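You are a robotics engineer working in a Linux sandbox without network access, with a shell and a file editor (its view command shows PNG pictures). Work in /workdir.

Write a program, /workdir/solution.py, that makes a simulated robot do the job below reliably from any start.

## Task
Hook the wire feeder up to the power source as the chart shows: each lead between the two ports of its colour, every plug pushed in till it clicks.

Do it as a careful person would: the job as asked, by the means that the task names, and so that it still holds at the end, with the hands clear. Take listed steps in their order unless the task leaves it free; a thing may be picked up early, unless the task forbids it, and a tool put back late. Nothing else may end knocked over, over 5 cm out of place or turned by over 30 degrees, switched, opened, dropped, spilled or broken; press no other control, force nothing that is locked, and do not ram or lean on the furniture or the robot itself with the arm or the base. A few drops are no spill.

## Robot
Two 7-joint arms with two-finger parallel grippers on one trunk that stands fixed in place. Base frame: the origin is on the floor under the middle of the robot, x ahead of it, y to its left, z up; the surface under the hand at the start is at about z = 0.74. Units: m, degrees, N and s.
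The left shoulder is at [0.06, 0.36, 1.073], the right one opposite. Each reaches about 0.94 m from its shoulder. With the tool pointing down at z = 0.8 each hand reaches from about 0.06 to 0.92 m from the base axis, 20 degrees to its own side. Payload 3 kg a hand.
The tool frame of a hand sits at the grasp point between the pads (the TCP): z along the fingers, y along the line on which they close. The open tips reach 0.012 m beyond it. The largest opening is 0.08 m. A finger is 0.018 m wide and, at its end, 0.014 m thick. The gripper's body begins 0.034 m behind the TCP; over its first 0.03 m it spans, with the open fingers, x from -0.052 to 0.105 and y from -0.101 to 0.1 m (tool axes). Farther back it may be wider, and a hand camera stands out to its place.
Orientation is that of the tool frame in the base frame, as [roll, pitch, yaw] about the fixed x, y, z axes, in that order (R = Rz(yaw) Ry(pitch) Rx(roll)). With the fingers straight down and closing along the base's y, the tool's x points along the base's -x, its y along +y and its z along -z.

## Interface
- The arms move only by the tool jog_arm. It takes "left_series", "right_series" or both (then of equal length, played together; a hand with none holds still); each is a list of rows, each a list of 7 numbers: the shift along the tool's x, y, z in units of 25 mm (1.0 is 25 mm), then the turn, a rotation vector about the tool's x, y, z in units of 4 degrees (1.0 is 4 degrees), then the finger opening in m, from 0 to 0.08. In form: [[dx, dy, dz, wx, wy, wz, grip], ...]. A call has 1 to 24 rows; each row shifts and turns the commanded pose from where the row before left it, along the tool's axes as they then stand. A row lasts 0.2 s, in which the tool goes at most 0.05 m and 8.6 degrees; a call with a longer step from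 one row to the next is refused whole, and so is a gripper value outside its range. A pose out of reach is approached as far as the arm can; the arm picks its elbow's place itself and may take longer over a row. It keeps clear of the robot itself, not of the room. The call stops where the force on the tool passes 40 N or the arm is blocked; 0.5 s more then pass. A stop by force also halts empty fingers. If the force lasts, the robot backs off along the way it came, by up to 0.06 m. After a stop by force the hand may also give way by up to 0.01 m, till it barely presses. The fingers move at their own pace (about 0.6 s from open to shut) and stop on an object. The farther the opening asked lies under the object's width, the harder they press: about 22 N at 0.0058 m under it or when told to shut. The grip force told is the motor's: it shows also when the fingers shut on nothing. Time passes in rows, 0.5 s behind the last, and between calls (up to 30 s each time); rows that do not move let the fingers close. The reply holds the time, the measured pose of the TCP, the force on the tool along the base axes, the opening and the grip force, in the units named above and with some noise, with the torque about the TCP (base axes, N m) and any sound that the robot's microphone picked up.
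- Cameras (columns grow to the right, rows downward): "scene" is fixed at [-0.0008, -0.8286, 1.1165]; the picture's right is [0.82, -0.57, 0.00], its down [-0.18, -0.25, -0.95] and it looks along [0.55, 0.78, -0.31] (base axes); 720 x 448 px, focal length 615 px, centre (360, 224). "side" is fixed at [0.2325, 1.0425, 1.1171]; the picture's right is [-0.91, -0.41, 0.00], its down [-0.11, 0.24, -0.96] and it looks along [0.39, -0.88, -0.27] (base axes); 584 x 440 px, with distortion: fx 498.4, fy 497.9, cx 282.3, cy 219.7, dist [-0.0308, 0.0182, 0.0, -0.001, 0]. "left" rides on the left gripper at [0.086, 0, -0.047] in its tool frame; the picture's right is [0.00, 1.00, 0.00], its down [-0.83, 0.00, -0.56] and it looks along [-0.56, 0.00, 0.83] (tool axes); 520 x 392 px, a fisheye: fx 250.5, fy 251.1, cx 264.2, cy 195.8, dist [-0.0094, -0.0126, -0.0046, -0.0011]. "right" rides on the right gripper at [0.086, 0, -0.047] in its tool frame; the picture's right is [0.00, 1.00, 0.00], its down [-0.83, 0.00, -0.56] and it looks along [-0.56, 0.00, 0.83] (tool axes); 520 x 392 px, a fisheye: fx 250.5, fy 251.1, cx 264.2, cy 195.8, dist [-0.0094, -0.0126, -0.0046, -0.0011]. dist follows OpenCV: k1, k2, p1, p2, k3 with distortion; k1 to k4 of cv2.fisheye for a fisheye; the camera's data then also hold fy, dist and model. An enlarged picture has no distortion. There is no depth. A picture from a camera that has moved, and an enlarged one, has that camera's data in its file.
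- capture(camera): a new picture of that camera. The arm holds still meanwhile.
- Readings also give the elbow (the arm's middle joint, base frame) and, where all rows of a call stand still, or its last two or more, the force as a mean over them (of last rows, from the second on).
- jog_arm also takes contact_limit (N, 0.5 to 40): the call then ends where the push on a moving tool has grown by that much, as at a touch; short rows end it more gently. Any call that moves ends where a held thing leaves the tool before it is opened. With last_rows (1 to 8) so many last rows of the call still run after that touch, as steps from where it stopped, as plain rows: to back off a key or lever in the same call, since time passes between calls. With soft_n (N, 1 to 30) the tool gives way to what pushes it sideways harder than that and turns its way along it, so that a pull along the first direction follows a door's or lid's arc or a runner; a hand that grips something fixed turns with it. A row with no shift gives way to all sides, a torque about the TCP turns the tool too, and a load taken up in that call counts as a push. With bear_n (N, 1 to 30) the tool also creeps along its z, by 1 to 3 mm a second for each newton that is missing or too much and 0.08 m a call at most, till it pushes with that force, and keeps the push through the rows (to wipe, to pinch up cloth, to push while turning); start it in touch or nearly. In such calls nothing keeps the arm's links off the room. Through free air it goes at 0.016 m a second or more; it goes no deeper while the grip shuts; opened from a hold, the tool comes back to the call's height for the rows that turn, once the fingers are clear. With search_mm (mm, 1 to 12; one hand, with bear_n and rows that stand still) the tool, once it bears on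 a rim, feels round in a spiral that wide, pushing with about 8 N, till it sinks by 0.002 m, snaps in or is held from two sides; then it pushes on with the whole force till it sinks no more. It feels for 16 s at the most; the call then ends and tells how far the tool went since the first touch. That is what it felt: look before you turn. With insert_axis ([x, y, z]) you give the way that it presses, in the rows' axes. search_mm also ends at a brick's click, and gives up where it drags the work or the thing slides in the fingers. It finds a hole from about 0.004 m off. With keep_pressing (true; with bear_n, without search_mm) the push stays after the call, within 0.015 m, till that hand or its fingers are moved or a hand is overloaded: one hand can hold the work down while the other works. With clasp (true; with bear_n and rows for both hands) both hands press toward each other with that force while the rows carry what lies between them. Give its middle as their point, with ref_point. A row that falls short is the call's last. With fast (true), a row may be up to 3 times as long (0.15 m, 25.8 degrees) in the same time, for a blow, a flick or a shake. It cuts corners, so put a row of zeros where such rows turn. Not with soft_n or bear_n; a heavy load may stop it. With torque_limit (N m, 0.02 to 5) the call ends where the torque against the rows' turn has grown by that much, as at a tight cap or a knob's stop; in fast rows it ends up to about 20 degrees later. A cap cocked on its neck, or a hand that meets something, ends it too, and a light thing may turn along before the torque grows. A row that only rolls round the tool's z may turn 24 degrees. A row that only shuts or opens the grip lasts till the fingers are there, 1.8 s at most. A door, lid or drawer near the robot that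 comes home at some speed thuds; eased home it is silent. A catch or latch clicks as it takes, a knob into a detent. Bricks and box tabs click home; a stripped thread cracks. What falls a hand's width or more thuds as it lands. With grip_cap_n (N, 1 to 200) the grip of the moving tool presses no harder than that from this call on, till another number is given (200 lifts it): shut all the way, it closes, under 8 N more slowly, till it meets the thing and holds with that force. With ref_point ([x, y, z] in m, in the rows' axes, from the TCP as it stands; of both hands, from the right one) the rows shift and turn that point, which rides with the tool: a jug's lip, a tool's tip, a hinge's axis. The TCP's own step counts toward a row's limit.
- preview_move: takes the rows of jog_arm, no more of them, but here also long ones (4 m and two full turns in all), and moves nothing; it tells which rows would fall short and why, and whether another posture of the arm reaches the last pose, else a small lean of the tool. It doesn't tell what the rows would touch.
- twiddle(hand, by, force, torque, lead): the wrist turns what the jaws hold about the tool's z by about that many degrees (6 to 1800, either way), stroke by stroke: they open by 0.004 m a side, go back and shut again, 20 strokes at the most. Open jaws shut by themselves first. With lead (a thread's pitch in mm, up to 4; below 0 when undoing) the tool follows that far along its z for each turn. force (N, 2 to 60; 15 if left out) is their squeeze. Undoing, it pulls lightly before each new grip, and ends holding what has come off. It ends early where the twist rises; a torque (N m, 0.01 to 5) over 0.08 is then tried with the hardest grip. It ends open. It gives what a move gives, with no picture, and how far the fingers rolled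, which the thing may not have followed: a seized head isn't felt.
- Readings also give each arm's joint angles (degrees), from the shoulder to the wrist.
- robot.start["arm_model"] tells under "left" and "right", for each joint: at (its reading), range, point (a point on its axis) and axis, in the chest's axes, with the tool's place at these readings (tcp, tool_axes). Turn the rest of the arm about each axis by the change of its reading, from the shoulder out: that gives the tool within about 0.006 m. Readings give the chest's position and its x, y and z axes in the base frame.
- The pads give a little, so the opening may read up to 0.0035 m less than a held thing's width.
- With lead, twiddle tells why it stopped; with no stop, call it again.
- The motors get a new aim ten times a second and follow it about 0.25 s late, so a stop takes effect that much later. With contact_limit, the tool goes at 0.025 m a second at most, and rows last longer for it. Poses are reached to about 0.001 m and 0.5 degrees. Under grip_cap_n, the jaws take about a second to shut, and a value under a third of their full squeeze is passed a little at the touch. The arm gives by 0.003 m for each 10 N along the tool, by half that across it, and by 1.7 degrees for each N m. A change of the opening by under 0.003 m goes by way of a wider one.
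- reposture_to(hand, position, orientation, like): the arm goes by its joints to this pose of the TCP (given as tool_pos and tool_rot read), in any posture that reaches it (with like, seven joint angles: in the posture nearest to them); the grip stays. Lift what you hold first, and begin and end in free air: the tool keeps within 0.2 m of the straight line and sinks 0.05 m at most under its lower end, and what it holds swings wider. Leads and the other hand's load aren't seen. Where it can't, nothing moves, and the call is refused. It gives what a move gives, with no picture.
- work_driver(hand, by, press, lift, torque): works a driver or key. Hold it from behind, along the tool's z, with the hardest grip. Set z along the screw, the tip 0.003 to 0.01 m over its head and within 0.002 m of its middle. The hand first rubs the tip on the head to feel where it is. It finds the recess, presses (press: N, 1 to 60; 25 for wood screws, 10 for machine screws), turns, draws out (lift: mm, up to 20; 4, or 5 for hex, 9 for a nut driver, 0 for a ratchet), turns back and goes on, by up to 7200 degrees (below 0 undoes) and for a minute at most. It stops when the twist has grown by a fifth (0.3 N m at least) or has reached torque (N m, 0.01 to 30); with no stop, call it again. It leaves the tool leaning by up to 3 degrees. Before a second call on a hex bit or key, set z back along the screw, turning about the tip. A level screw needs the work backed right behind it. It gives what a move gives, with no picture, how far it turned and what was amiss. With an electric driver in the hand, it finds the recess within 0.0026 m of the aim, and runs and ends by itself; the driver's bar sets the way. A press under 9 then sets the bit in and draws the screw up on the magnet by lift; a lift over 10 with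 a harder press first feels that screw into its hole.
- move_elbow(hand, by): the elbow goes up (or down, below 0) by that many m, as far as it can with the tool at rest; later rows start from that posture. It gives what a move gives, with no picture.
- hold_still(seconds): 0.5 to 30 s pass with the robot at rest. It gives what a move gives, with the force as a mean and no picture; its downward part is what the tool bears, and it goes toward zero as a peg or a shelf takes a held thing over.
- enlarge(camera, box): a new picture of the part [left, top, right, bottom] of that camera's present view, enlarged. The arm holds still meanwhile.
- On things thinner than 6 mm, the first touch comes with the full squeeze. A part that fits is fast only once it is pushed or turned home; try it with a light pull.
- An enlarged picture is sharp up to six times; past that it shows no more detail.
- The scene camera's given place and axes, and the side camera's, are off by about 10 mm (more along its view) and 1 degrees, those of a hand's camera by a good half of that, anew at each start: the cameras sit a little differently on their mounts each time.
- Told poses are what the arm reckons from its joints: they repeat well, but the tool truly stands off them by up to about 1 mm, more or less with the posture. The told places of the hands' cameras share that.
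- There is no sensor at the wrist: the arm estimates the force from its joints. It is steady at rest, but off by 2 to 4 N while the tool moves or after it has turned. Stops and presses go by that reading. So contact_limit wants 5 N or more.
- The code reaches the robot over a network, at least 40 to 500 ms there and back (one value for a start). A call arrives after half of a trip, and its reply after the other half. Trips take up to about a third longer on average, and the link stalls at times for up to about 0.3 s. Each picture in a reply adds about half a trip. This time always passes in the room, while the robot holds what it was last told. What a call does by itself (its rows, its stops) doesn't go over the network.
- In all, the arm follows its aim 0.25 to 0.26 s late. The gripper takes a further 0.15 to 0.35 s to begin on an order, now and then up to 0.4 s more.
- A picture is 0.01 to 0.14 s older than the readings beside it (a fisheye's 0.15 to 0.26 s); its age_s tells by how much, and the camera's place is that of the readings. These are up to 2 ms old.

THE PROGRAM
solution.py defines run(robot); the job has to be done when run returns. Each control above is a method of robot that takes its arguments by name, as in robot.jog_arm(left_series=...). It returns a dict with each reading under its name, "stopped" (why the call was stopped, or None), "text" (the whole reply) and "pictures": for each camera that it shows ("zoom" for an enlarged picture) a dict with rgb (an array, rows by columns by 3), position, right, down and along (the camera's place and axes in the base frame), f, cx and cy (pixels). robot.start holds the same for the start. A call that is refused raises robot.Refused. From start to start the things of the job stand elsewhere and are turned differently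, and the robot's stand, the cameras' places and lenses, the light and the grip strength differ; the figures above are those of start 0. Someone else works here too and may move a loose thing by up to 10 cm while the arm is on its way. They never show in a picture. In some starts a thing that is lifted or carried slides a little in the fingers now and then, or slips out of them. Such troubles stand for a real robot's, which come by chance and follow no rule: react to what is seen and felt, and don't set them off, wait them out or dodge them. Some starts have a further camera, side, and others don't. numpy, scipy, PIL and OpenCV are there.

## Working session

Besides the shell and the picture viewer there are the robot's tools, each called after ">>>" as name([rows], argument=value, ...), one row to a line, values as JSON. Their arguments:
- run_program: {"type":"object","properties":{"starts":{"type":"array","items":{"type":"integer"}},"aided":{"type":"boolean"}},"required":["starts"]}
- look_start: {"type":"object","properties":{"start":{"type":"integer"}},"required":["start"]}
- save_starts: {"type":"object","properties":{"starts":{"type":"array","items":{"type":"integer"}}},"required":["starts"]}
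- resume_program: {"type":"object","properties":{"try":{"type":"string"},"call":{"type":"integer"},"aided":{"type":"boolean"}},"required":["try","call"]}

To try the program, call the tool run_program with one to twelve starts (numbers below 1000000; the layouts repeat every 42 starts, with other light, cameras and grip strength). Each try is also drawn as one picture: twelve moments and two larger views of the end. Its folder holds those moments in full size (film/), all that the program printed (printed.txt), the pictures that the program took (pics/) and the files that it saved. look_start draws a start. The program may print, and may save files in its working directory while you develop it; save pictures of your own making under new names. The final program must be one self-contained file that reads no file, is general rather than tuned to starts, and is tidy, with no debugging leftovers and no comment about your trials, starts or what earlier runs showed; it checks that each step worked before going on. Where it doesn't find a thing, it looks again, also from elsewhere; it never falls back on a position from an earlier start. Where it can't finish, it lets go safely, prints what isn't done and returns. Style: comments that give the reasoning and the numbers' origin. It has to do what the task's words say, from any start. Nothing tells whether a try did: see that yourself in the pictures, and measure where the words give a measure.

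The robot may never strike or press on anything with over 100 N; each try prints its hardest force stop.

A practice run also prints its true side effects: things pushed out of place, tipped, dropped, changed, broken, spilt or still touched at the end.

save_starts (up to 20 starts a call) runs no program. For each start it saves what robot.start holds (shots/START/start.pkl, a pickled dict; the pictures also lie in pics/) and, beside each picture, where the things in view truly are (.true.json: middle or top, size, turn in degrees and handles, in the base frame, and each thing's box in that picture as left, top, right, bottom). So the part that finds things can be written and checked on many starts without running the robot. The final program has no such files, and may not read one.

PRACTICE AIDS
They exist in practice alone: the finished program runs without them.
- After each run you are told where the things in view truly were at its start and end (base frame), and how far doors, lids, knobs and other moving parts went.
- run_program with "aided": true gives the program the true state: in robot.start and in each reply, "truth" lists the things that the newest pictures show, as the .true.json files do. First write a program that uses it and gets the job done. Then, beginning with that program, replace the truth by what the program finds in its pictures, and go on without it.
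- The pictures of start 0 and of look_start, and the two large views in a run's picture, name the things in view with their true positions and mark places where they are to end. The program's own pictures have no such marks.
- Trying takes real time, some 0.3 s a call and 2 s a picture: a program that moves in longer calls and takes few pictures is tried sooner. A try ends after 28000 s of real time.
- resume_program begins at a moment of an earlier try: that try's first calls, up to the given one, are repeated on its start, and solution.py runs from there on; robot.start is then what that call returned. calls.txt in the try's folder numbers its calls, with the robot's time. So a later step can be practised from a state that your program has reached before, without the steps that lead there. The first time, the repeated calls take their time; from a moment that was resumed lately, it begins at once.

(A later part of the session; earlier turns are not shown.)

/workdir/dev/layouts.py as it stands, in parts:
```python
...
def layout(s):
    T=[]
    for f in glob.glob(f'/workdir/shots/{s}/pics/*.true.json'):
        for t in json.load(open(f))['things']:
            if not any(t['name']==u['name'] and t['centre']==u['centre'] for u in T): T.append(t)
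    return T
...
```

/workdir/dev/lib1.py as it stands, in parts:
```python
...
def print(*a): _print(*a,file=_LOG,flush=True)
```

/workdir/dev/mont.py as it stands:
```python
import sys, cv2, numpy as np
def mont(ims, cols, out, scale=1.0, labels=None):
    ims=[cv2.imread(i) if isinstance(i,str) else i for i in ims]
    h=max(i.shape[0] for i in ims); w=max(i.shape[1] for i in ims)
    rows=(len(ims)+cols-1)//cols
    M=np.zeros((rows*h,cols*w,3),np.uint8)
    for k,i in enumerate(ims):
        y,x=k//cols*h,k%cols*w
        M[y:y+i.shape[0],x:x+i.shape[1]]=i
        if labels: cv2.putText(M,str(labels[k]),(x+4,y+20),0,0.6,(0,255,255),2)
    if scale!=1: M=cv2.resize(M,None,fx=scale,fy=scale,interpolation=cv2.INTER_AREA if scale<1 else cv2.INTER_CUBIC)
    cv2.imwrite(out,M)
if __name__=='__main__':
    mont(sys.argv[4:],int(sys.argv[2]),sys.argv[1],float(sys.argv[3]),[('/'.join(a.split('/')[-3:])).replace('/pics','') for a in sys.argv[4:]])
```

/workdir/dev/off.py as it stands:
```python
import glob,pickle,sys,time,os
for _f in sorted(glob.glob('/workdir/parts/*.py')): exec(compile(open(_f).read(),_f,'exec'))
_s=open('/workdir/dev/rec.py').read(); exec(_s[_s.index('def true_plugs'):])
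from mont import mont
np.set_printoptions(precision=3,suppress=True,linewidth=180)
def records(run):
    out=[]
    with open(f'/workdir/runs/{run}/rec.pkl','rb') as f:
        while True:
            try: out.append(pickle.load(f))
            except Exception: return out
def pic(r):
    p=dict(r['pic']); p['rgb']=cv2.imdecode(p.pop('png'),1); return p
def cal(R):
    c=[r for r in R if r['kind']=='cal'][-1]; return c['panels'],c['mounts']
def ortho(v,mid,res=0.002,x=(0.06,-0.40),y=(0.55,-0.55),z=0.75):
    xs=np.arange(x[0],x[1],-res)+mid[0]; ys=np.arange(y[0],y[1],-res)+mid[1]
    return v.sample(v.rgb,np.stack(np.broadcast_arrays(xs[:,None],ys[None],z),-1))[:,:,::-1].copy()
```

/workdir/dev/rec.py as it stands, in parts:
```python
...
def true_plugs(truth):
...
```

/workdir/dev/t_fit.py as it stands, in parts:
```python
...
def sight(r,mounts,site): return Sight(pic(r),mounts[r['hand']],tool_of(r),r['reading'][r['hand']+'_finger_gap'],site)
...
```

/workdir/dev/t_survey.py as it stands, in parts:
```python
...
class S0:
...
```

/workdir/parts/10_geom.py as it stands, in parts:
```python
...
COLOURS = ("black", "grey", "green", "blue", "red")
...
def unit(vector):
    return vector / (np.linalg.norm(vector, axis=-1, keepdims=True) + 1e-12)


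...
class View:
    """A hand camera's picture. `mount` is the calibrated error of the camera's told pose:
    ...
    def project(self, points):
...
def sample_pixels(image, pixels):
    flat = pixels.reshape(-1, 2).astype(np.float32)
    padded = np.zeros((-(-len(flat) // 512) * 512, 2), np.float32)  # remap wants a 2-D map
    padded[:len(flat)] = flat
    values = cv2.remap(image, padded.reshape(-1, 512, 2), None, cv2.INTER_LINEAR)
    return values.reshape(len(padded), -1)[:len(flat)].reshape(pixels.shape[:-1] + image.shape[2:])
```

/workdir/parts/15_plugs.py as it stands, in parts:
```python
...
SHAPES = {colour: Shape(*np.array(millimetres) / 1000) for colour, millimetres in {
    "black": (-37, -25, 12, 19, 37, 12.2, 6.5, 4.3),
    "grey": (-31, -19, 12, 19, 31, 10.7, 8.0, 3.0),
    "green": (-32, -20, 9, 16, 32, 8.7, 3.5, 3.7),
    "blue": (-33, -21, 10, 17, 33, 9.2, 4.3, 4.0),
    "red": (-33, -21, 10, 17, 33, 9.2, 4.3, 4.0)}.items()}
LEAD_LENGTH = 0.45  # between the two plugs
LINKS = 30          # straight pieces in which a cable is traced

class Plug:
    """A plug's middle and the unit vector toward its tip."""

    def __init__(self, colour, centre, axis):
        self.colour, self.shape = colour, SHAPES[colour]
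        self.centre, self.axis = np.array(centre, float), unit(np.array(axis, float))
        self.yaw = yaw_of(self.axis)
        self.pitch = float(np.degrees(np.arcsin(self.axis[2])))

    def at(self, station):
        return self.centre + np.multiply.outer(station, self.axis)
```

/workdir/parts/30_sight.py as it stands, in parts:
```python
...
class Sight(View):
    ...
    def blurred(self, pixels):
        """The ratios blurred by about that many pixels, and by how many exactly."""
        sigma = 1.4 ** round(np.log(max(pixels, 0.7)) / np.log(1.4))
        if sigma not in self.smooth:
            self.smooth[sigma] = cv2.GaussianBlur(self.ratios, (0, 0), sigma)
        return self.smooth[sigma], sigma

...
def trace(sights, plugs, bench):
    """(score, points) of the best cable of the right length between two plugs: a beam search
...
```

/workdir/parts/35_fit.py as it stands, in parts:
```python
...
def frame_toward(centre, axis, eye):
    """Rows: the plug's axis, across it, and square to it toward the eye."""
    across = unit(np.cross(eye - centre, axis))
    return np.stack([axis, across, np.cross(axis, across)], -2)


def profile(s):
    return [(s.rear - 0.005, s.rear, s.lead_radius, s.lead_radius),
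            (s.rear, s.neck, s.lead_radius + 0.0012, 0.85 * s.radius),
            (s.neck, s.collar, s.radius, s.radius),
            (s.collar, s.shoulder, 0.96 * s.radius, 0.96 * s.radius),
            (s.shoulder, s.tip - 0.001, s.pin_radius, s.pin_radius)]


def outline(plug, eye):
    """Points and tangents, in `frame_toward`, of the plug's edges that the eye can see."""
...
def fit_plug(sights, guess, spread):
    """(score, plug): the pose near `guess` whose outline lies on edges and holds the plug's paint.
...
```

```bash
cd /workdir/dev && cat > t_zoom.py <<'E'
from off import *
for s in range(4):
    R=records(f'008_start{s}'); panels,mounts=cal(R); F=[r for r in R if r.get('tag')=='final']
    for a,b in zip(F[::2],F[1::2]):
        A,B=View(pic(a),np.zeros(6)),View(pic(b),np.zeros(6)); h,w=B.rgb.shape[:2]
        u=np.stack(np.meshgrid(np.arange(w),np.arange(h)),-1); rays=np.concatenate([(u-B.centre)/B.focal,np.ones((h,w,1))],-1)@B.axes
        px=A.project(A.position+rays); ga=sample_pixels(A.rgb.astype(np.float32).mean(2),px); gb=cv2.GaussianBlur(B.rgb.astype(np.float32).mean(2),(0,0),0.8); o=f'{s} {w}x{h} f{B.focal[0]}'
        for y in (h//4,h//2,3*h//4):
          for x in (w//4,w//2,3*w//4):
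            W=np.eye(2,3,dtype=np.float32); sl=np.s_[y-60:y+60,x-60:x+60]
            try: cc,W=cv2.findTransformECC(gb[sl].copy(),ga[sl].copy(),W,cv2.MOTION_TRANSLATION); o+=' (%.1f %.1f)'%(W[0,2],W[1,2]) if cc>0.97 else ' ?'
            except Exception: o+=' x'
        print(o)
E
python t_zoom.py
```

```text
0 520x520 f226.3 x ? ? (0.2 -0.3) (-0.1 0.2) (-0.0 -0.1) (-0.1 -0.1) (-0.2 -0.3) (-0.0 -0.2)
0 520x520 f226.3 x ? x ? ? (-0.3 -0.1) (-0.1 -0.4) (-0.3 -0.3) (-0.1 -0.4)
1 520x520 f226.3 x ? ? (0.2 0.4) ? (0.1 0.9) (-0.2 0.2) (-0.1 0.1) (0.1 0.3)
1 520x520 f226.3 ? x x ? (-0.3 -0.3) (-0.2 -0.6) (-0.1 -0.4) (-0.3 -0.5) (-0.2 -0.4)
2 520x520 f226.3 x x ? (0.1 -0.0) (-0.4 -0.4) (-0.2 -0.2) (-0.3 -0.3) (-0.4 -0.4) (-0.3 -0.3)
2 520x520 f226.3 x x x ? ? ? ? (-0.3 -0.3) (-0.2 -0.3)
3 520x520 f226.3 x x x (0.1 0.3) (-0.2 -0.1) (-0.2 -0.3) (-0.2 -0.5) (-0.3 -0.4) (-0.2 -0.4)
3 520x520 f226.3 x ? x (-0.0 -0.2) (-0.1 -0.4) ? (-0.1 -0.4) (-0.3 -0.3) (-0.1 -0.3)
```

```bash
cd /workdir/dev && cat > t_bias.py <<'E'
from t_fit import *
for s in range(8):
    R=records(f'008_start{s}'); panels,mounts=cal(R); site=S0(panels); D={}
    for r in R:
        if r.get('tag')=='survey':
            for p in true_plugs(r['truth']):
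                for m,h in enumerate(site.home[p.colour]):
                    if np.linalg.norm(p.centre-h.centre)<0.004: D.setdefault((p.colour,m),(h.centre-p.centre)*1000)
    o=f'{s} home-true '+' '.join(f'{c[:4]}{m}{d.round(1)}' for (c,m),d in D.items())
    L=[r for r in R if r.get('tag')=='look']; E={}
    for k,r in enumerate(L[:20]):
        v=sight(r,mounts,site); P=true_plugs(r['truth'])
        if not P: continue
        t=min(P,key=lambda q:np.linalg.norm(v.project(q.centre)-260))
        if abs(t.pitch)>0.5 or abs(t.yaw)>35 or t.centre[2]>0.7415+t.shape.radius: continue
        g=Plug(t.colour,[*t.centre[:2],0.74+t.shape.radius],t.axis)
        sc,p=fit_plug([v],g,np.array([.002,.002,1e-5,2,0.01])); E.setdefault((r['hand'][0],k%2),[]).append((p.centre-t.centre)[:2]*1000)
    print(o,'\n     look',{k:(np.mean(v,0).round(1).tolist(),len(v)) for k,v in sorted(E.items())})
E
python t_bias.py
```

```text
0 home-true blac0[0.1 0.3 0.9] grey0[0.2 0.4 1.9] grey1[0.5 0.1 0.9] blac1[0.6 0.1 1.9] gree0[0.2 0.6 0.9] gree1[0.7 0.2 0.9] blue1[-1.1  0.2  0.9] 
     look {('l', 0): ([1.4, 1.0], 1), ('l', 1): ([0.5, 1.1], 1), ('r', 0): ([0.2, -0.5], 2), ('r', 1): ([0.5, 0.4], 2)}
1 home-true blac0[-0.1  0.1  1. ] grey0[-0.7  0.1  1. ] grey1[0.5 0.5 0. ] gree1[-0.6  0.5  1. ] blue1[-1.7  0.7  1. ] 
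     look {('l', 0): ([1.4, 0.7], 1), ('l', 1): ([1.2, 1.5], 1), ('r', 0): ([0.2, 0.5], 1), ('r', 1): ([-0.0, 1.1], 3)}
2 home-true blac1[ 0.2 -0.2  1.2] blac0[0.4 0.3 1.2] grey0[0.3 0.3 1.2] grey1[ 0.2 -0.3  0.2] red1[-2.8 -0.1  1.2] gree1[-0.8  0.7  1.2] blue0[-2.   0.3  1.2] 
     look {('l', 0): ([-0.3, 0.7], 2), ('l', 1): ([-0.3, 1.5], 2), ('r', 0): ([0.3, 0.2], 6), ('r', 1): ([0.4, 1.2], 6)}
3 home-true blac0[-0.3  0.7  0.7] blac1[0.  0.4 0.7] grey0[-0.2  0.7  1.7] gree1[0.2 0.3 0.7] blue1[-1.6  0.5  0.7] 
     look {('l', 0): ([0.1, 1.0], 3), ('l', 1): ([0.0, 1.5], 3), ('r', 0): ([0.4, 0.1], 3), ('r', 1): ([0.3, 0.9], 3)}
4 home-true grey0[-0.2  0.8  0.1] grey1[-0.3  0.   0.1] 
     look {('l', 0): ([-0.2, 0.4], 3), ('l', 1): ([-0.8, 0.4], 4), ('r', 0): ([-0.6, -0.2], 2), ('r', 1): ([-0.6, 0.1], 2)}
5 home-true blac0[-0.5  0.2  0.4] blac1[1.1 0.8 0.4] grey0[-0.1  0.3  1.4] red1[-0.9  0.8  0.4] gree0[0.2 0.5 0.4] gree1[0.6 0.7 0.4] 
     look {('l', 0): ([0.3, 0.3], 1), ('l', 1): ([-0.0, 0.1], 1), ('r', 0): ([0.5, 0.7], 6), ('r', 1): ([0.3, 0.9], 6)}
6 home-true blac1[0.  0.6 0.9] grey1[0.  0.6 0.9] red0[-2.1  0.6  0.9] gree0[-0.1  1.   0.9] gree1[0.  0.6 0.9] 
     look {('r', 0): ([0.3, 0.8], 5), ('r', 1): ([-0.1, 1.1], 5)}
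7 home-true blac0[ 0.1 -0.2  0.7] blac1[ 0.1 -0.1  0.7] grey0[ 0.1 -0.2  0.7] grey1[ 0.  -0.1  0.7] red1[-1.9 -0.1  0.7] blue1[-1.8 -0.1  0.7] 
     look {('l', 0): ([0.4, 0.6], 1), ('l', 1): ([0.5, 0.8], 1), ('r', 0): ([0.7, 0.2], 6), ('r', 1): ([0.5, 0.6], 6)}
```

```bash
cd /workdir/dev && cat > t_dims.py <<'E'
import t_fit,off
from t_fit import *
G=off.__dict__
D={c:[] for c in COLOURS}
for s in (1,2,3,5,6,7):
    R=records(f'008_start{s}'); panels,mounts=cal(R); site=S0(panels); L=[r for r in R if r.get('tag')=='look']; got=set()
    for a,b in zip(L[::2],L[1::2]):
        P=true_plugs(b['truth']); V=[View(pic(r),mounts[r['hand']]) for r in (a,b)]
        if not P: continue
        t=min(P,key=lambda q:sum(np.linalg.norm(v.project(q.centre)-260) for v in V))
        if t.colour in got or abs(t.pitch)>0.5 or np.linalg.norm(t.centre-V[0].position)>0.19: continue
        got.add(t.colour); D['red' if t.colour=='blue' else t.colour].append([[sight(r,mounts,site) for r in (a,b)],t])
def edge(v,p):
    pts,tg=outline(p,v.position); fr=frame_toward(p.centre,p.axis,v.position); u=v.project(p.centre+np.array([pts,pts+1e-4*tg])@fr); n=unit(u[1]-u[0])[:,::-1]*[1,-1]
    im,sg=v.blurred(1.0); st=np.linalg.norm((sample_pixels(im,u[0]+n*sg)-sample_pixels(im,u[0]-n*sg))*[1,2,2],axis=-1); return (st/(st+0.3)).mean()
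for c in ('black','grey','green','red'):
    s=SHAPES[c]; d=np.array([s.rear,s.neck,s.collar,s.shoulder,s.tip-.001,s.lead_radius,s.lead_radius+.0012,.85*s.radius,s.radius,.96*s.radius,s.pin_radius])
    if c=='red': d[2:4]-=0.002
    G['profile']=lambda s:[(d[0]-.005,d[0],d[5],d[5]),(d[0],d[1],d[6],d[7]),(d[1],d[2],d[8],d[8]),(d[2],d[3],d[9],d[9]),(d[3],d[4],d[10],d[10])]
    X=D[c][:7]
    for it in range(3):
        F=[fit_plug(V,t,np.array([.001,.001,.001,1,0.1]))[1] for V,t in X]
        for k in range(11):
            best=[];d0=d[k]
            for e in np.linspace(-.001,.001,11):
                d[k]=d0+e; best.append((np.mean([edge(v,p) for (V,t),p in zip(X,F) for v in V]),d[k]))
            d[k]=max(best)[1]
    print(c,len(X),(d*1000).round(1),'axial err',np.mean([(p.centre-t.centre)@t.axis for (V,t),p in zip(X,F)])*1000,max(best)[0])
# length
for s in (0,2,5,6):
    R=records(f'008_start{s}'); panels,mounts=cal(R); site=S0(panels); rs=[r for r in R if r.get('tag')=='survey'][:2]; V=[sight(r,mounts,site) for r in rs]; P=[]
    for r in rs: P+=[p for p in true_plugs(r['truth']) if all(np.linalg.norm(p.centre-q.centre)>0.005 for q in P)]
    o=''
    for c in COLOURS:
        T=[p for p in P if p.colour==c]; o+=f' {c[:4]} '
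        for Ln in (0.42,0.43,0.44,0.45,0.46):
            G['LEAD_LENGTH']=Ln; sc,line=trace(V,T,site.bench); o+='%d '%(sc*100)
    print(o)
E
time python t_dims.py
```

```text
black 6 [-36.8 -24.8  12.2  18.8  36.2   3.9   4.9  10.2  12.2  11.9   6.3] axial err 0.04599784276741799 0.44744667600307025
grey 6 [-30.8 -18.8  12.2  18.6  30.    3.    3.8   9.1  10.9  10.7   7.8] axial err 0.30383975279193914 0.3165551935169775
green 4 [-31.8 -19.8   9.   15.8  30.8   3.3   3.9   7.2   8.7   8.4   3.3] axial err 0.06311537595966407 0.5787158707084368
red 7 [-33.  -21.    8.2  15.   32.2   3.4   3.8   7.8   9.4   8.8   4.3] axial err 0.0946436602516603 0.62247870681562
 blac 57 52 46 43 39  grey 80 84 83 77 73  gree 83 82 81 75 74  blue 81 80 78 73 68  red 84 88 87 82 75 
 blac 86 82 75 69 64  grey 81 79 80 76 72  gree 83 85 83 81 77  blue 91 89 86 84 80  red 84 88 85 81 77 
 blac 81 79 72 68 61  grey 70 74 73 70 65  gree 88 89 89 86 82  blue 87 89 90 85 81  red 85 90 90 85 79 
 blac 82 78 72 67 62  grey 83 87 87 81 79  gree 89 89 89 85 82  blue 76 77 77 75 70  red 83 88 87 83 77 
real	1m9.708s
user	1m7.434s
sys	0m2.287s
```

```bash
cd /workdir && for s in 0 1 2 3 4 5 6 7; do grep -n 'INSERT False' runs/008_start$s/log.txt | awk -v s=$s 'NF>5{print s": "$0}'; done; n=$(grep -n 'INSERT False' runs/008_start6/log.txt | head -1 | cut -d: -f1); sed -n "$((n-9)),$((n))p" runs/008_start6/log.txt | cut -c1-150;  n=$(grep -n 'INSERT True' runs/008_start6/log.txt | head -1 | cut -d: -f1); sed -n "$((n-10)),$((n))p" runs/008_start6/log.txt | cut -c1-150; grep -h '^ !' runs/008_start*/log.txt | sed -E 's/^ ! [0-9]+//; s/[0-9.]+/#/g' | sort | uniq -c | sort -rn | head -12 | cut -c1-420
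```

```text
5: 119:INSERT False 3.5/3 4.8/8 5.4/15 6.1/22
5: 354:INSERT False -6.1/4 -5.7/2 -5.1/7 -4.2/2 -3.6/4 -0.7/8 -1.2/3 -0.7/2 3.2/2 5.3/1 7.9/3
6: 73:INSERT False 4.6/2 5.8/5 8.3/6 11.0/7 11.3/14 12.4/20 14.2/24
6: 99:INSERT False 4.6/2 6.4/5 8.2/6 11.7/7 12.1/13 12.9/20 14.0/25
6: 130:INSERT False -1.2/0 -1.2/0 0.0/0 0.0/0 0.6/0 0.6/1 1.4/1 1.5/1 1.7/1 1.7/2 2.7/0
6: 310:INSERT False 2.3/0 3.9/5 4.0/12 4.5/21 5.2/24
HELD [ 0.2 -0.2  0.8] 1 -1 22.5
   . 65 113.8 l [0.6769, 0.0618, 0.7826] [-179.0, 4.7, -173.6] F [0.3, 2.8, 0.8] gap 0.0241 22.3
   . 67 115.5 l [0.6837, 0.0627, 0.7835] [-179.0, 4.8, -173.5] F [-1.7, 2.3, 2.5] gap 0.0241 22.2
   . 68 116.7 l [0.6849, 0.0628, 0.7828] [-179.1, 4.8, -173.6] F [-4.4, 2.0, 4.8] gap 0.0241 21.9
   . 69 117.8 l [0.6874, 0.0629, 0.7828] [-179.1, 4.7, -173.5] F [-5.8, 1.7, 3.6] gap 0.0241 21.5
   . 70 118.9 l [0.6901, 0.0633, 0.783] [-179.1, 4.7, -173.5] F [-6.8, 1.7, 4.9] gap 0.0241 22.1
   . 71 120.0 l [0.6904, 0.0632, 0.7828] [-179.2, 4.5, -173.4] F [-14.0, 3.2, 6.3] gap 0.0241 22.1
   . 72 121.1 l [0.6915, 0.063, 0.7823] [-179.2, 4.4, -173.5] F [-19.9, 3.6, 7.9] gap 0.0241 21.7
   . 73 122.2 l [0.6933, 0.0636, 0.7813] [-179.3, 4.1, -173.4] F [-24.5, 4.3, 7.5] gap 0.0244 22.3
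INSERT False 4.6/2 5.8/5 8.3/6 11.0/7 11.3/14 12.4/20 14.2/24
   . 38 74.3 r [0.6834, -0.2588, 0.7867] [179.8, 5.2, 179.9] F [1.0, 2.3, 0.0] gap 0.0241 22.1
   . 40 76.1 r [0.6895, -0.2595, 0.786] [179.8, 5.0, 179.7] F [0.0, 0.2, -1.1] gap 0.0241 22.0
   . 41 77.2 r [0.692, -0.2593, 0.786] [179.8, 5.0, 179.7] F [-3.0, -0.8, -0.8] gap 0.0241 21.7
   . 42 78.4 r [0.6949, -0.2592, 0.786] [179.8, 5.0, 179.6] F [-3.6, -0.8, -0.8] gap 0.0241 22.1
   . 43 79.5 r [0.6974, -0.2594, 0.786] [179.8, 5.0, 179.6] F [-3.9, -1.4, -1.2] gap 0.0241 21.6
   . 44 80.7 r [0.6987, -0.2594, 0.7861] [179.8, 5.0, 179.6] F [-9.8, -1.3, 0.3] gap 0.0241 21.7
   . 45 81.8 r [0.7021, -0.2592, 0.786] [179.8, 4.9, 179.6] F [-9.7, -0.8, 1.6] gap 0.0241 21.7
   . 46 82.9 r [0.7038, -0.2596, 0.786] [179.8, 4.9, 179.7] F [-12.4, -1.0, 1.5] gap 0.0241 22.4
 ! 46 ['heard: snap']
   . 47 84.0 r [0.704, -0.2596, 0.7859] [179.8, 4.7, 179.8] F [-23.4, -2.7, 4.1] gap 0.0241 21.9
INSERT True 3.5/1 6.0/4 8.9/5 11.4/5 12.7/11 16.1/11 17.8/13 18.0/24
     43  ["stopped in row # (right hand): the force on the tool changed by as much as was asked; the commanded pose now lies on the row's line, as far along as the tool got"]
     42  ['heard: snap']
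     37  ['stopped in row # (right hand): the force on the tool passed its limit at # N (the readings are from after the stop); the commanded pose is now the measured one']
      8  ["stopped in row # (left hand): the force on the tool changed by as much as was asked; the commanded pose now lies on the row's line, as far along as the tool got"]
      7  ['stopped in row # (left hand): the force on the tool passed its limit at # N (the readings are from after the stop); the commanded pose is now the measured one']
      3  ['heard: thud']
      2  ['stopped in row # (right hand): the held thing left the tool; the commanded pose is now the measured one']
      2  ['heard: pop']
      1  ['right hand out of reach, approached as far as the arm can: row # (row #: the arm is stretched; short by # m and # degrees)']
      1  ['right hand out of reach, approached as far as the arm can: row # (row #: joint #, # at its end (# is at the shoulder); short by # m and # degrees)']
      1  ['heard: snap', 'stopped in row # (right hand): the force on the tool passed its limit at # N (the readings are from after the stop); the commanded pose is now the measured one']
      1  ['heard: pop, thud']
```

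```bash
cd /workdir && python - <<'E'
s=open('parts/15_plugs.py').read()
a=s.index('    "black": ('); b=s.index('\n\n\nclass Plug')
s=s[:a]+'''    "black": (-37, -25, 12, 19, 37, 12.2, 6.3, 4.0),
    "grey": (-31, -19, 12, 19, 31, 10.9, 7.8, 2.9),
    "green": (-32, -20, 9, 16, 32, 8.7, 3.3, 3.2),
    "blue": (-33, -21, 8, 15, 33, 9.3, 4.3, 3.3),
    "red": (-33, -21, 8, 15, 33, 9.3, 4.3, 3.3)}.items()}
LEAD_LENGTH = 0.495  # between the two plugs' middles'''+s[b:]
open('parts/15_plugs.py','w').write(s)
s=open('parts/35_fit.py').read()
s=s.replace('s.lead_radius + 0.0012, 0.85 * s.radius','s.lead_radius + 0.0008, 0.83 * s.radius').replace('0.96 * s.radius','0.97 * s.radius')
open('parts/35_fit.py','w').write(s)
E
cd dev && cat > t_moved.py <<'E'
from off import *
from layouts import layout
for s in range(8):
    R=[r for r in records(f'008_start{s}') if r.get('truth')]
    M={}
    for T in [layout(s)]+[r['truth'] for r in R]:
        for t in T:
            if 'plug' not in t['name'] and 'corners' not in t: M.setdefault(t['name'][:5],set()).add((tuple(t['centre']),t['yaw']))
    P0=true_plugs(layout(s)); ev=[]; known=list(P0)
    for r in R:
        for p in true_plugs(r['truth']):
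            if r['n']<70 and p.colour!='black' and min([np.linalg.norm(p.centre-q.centre) for q in known if q.colour==p.colour]+[9])>0.012: ev.append((r['n'],r['tag'],p.colour,p.centre[:2].round(2).tolist())); known.append(p)
    print(s,{k:len(v) for k,v in M.items()},len(P0),ev[:6])
E
python t_moved.py
```

```text
0 {'power': 1, 'wire ': 1} 10 [(67, 'survey', 'red', [0.62, -0.07])]
1 {'power': 1, 'wire ': 1, 'hook-': 1} 10 [(47, 'survey', 'red', [0.42, -0.18])]
2 {'power': 1, 'wire ': 1, 'hook-': 1} 10 []
3 {'power': 1, 'wire ': 1, 'hook-': 1} 10 []
4 {'power': 1, 'wire ': 2, 'hook-': 1} 10 []
5 {'power': 1, 'hook-': 1, 'wire ': 1} 10 []
6 {'power': 1, 'wire ': 3, 'hook-': 1} 10 []
7 {'power': 1, 'hook-': 1, 'wire ': 1} 10 []
```

```bash
cd /workdir/dev && cat > t_moved.py <<'E'
from off import *
for s in (4,6):
    last=None
    for r in records(f'008_start{s}'):
        for t in r.get('truth') or []:
            if t['name']=='wire feeder' and (t['centre'],t['yaw'])!=last: last=(t['centre'],t['yaw']); print(s,r['n'],last)
E
python t_moved.py; cd ..; grep -h 'passed its limit' runs/008_start4/log.txt runs/008_start6/log.txt | sed -E 's/stopped in.*limit at//; s/\(the.*//' | tr '\n' ' '; grep -h 'out of reach' runs/008_start*/log.txt; grep -h '^ ?' runs/008_start*/log.txt | head -3 | cut -c1-400; grep -B3 -A4 'arm is stretched' runs/008_start2/log.txt | head -20 | cut -c1-150
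```

```text
4 15 ([0.875, -0.209, 0.866], -90.0)
4 197 ([0.872, -0.216, 0.866], -88.0)
6 15 ([0.925, -0.309, 0.866], -90.0)
6 406 ([0.924, -0.304, 0.866], -92.0)
6 408 ([0.924, -0.303, 0.866], -92.0)
 ! 110 [' 40 N   ! 221 [' 40 N   ! 235 [' 40 N   ! 353 [' 40 N   ! 382 [' 48 N   ! 392 [' 40 N   ! 395 [' 43 N   ! 398 [' 45 N   ! 400 [' 47 N   ! 300 ['right hand out of reach, approached as far as the arm can: row 12 (row 12: the arm is stretched; short by 0.039 m and 2.0 degrees)']
 ! 121 ['right hand out of reach, approached as far as the arm can: row 1 (row 1: joint 1, 2 at its end (1 is at the shoulder); short by 0.005 m and 0.0 degrees)']
JOB 299 blue 1 right  [0.595 0.222 0.749] 14 0 [ 0.6782 -0.313   0.7852]
   . 300 394.7 l [0.348, 0.5598, 1.0198] [-179.9, -0.3, -180.0] F [-0.8, 1.1, -0.9] gap 0.0796 0.0
   . 300 394.7 r [0.6005, 0.1905, 0.8677] [-179.8, -11.0, -167.6] F [-1.3, 2.6, 0.9] gap 0.0796 0.2
 ! 300 ['right hand out of reach, approached as far as the arm can: row 12 (row 12: the arm is stretched; short by 0.039 m and 2.0 degrees)']
   . 302 396.8 l [0.3481, 0.5596, 1.0199] [-179.9, -0.3, -180.0] F [0.5, 0.9, -0.6] gap 0.0796 0.0
   . 302 396.8 r [0.6175, 0.1125, 0.8684] [-179.8, -11.0, -167.6] F [-2.1, 3.3, 0.2] gap 0.0796 0.1
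   . 305 399.3 r [0.5689, 0.1431, 0.8198] [-179.9, 2.0, -167.8] F [-0.8, 2.1, 0.3] gap 0.0284 0.0
   . 306 402.0 r [0.5676, 0.1431, 0.7705] [-179.9, 2.0, -167.8] F [-0.3, 0.1, 2.6] gap 0.0282 0.0
```

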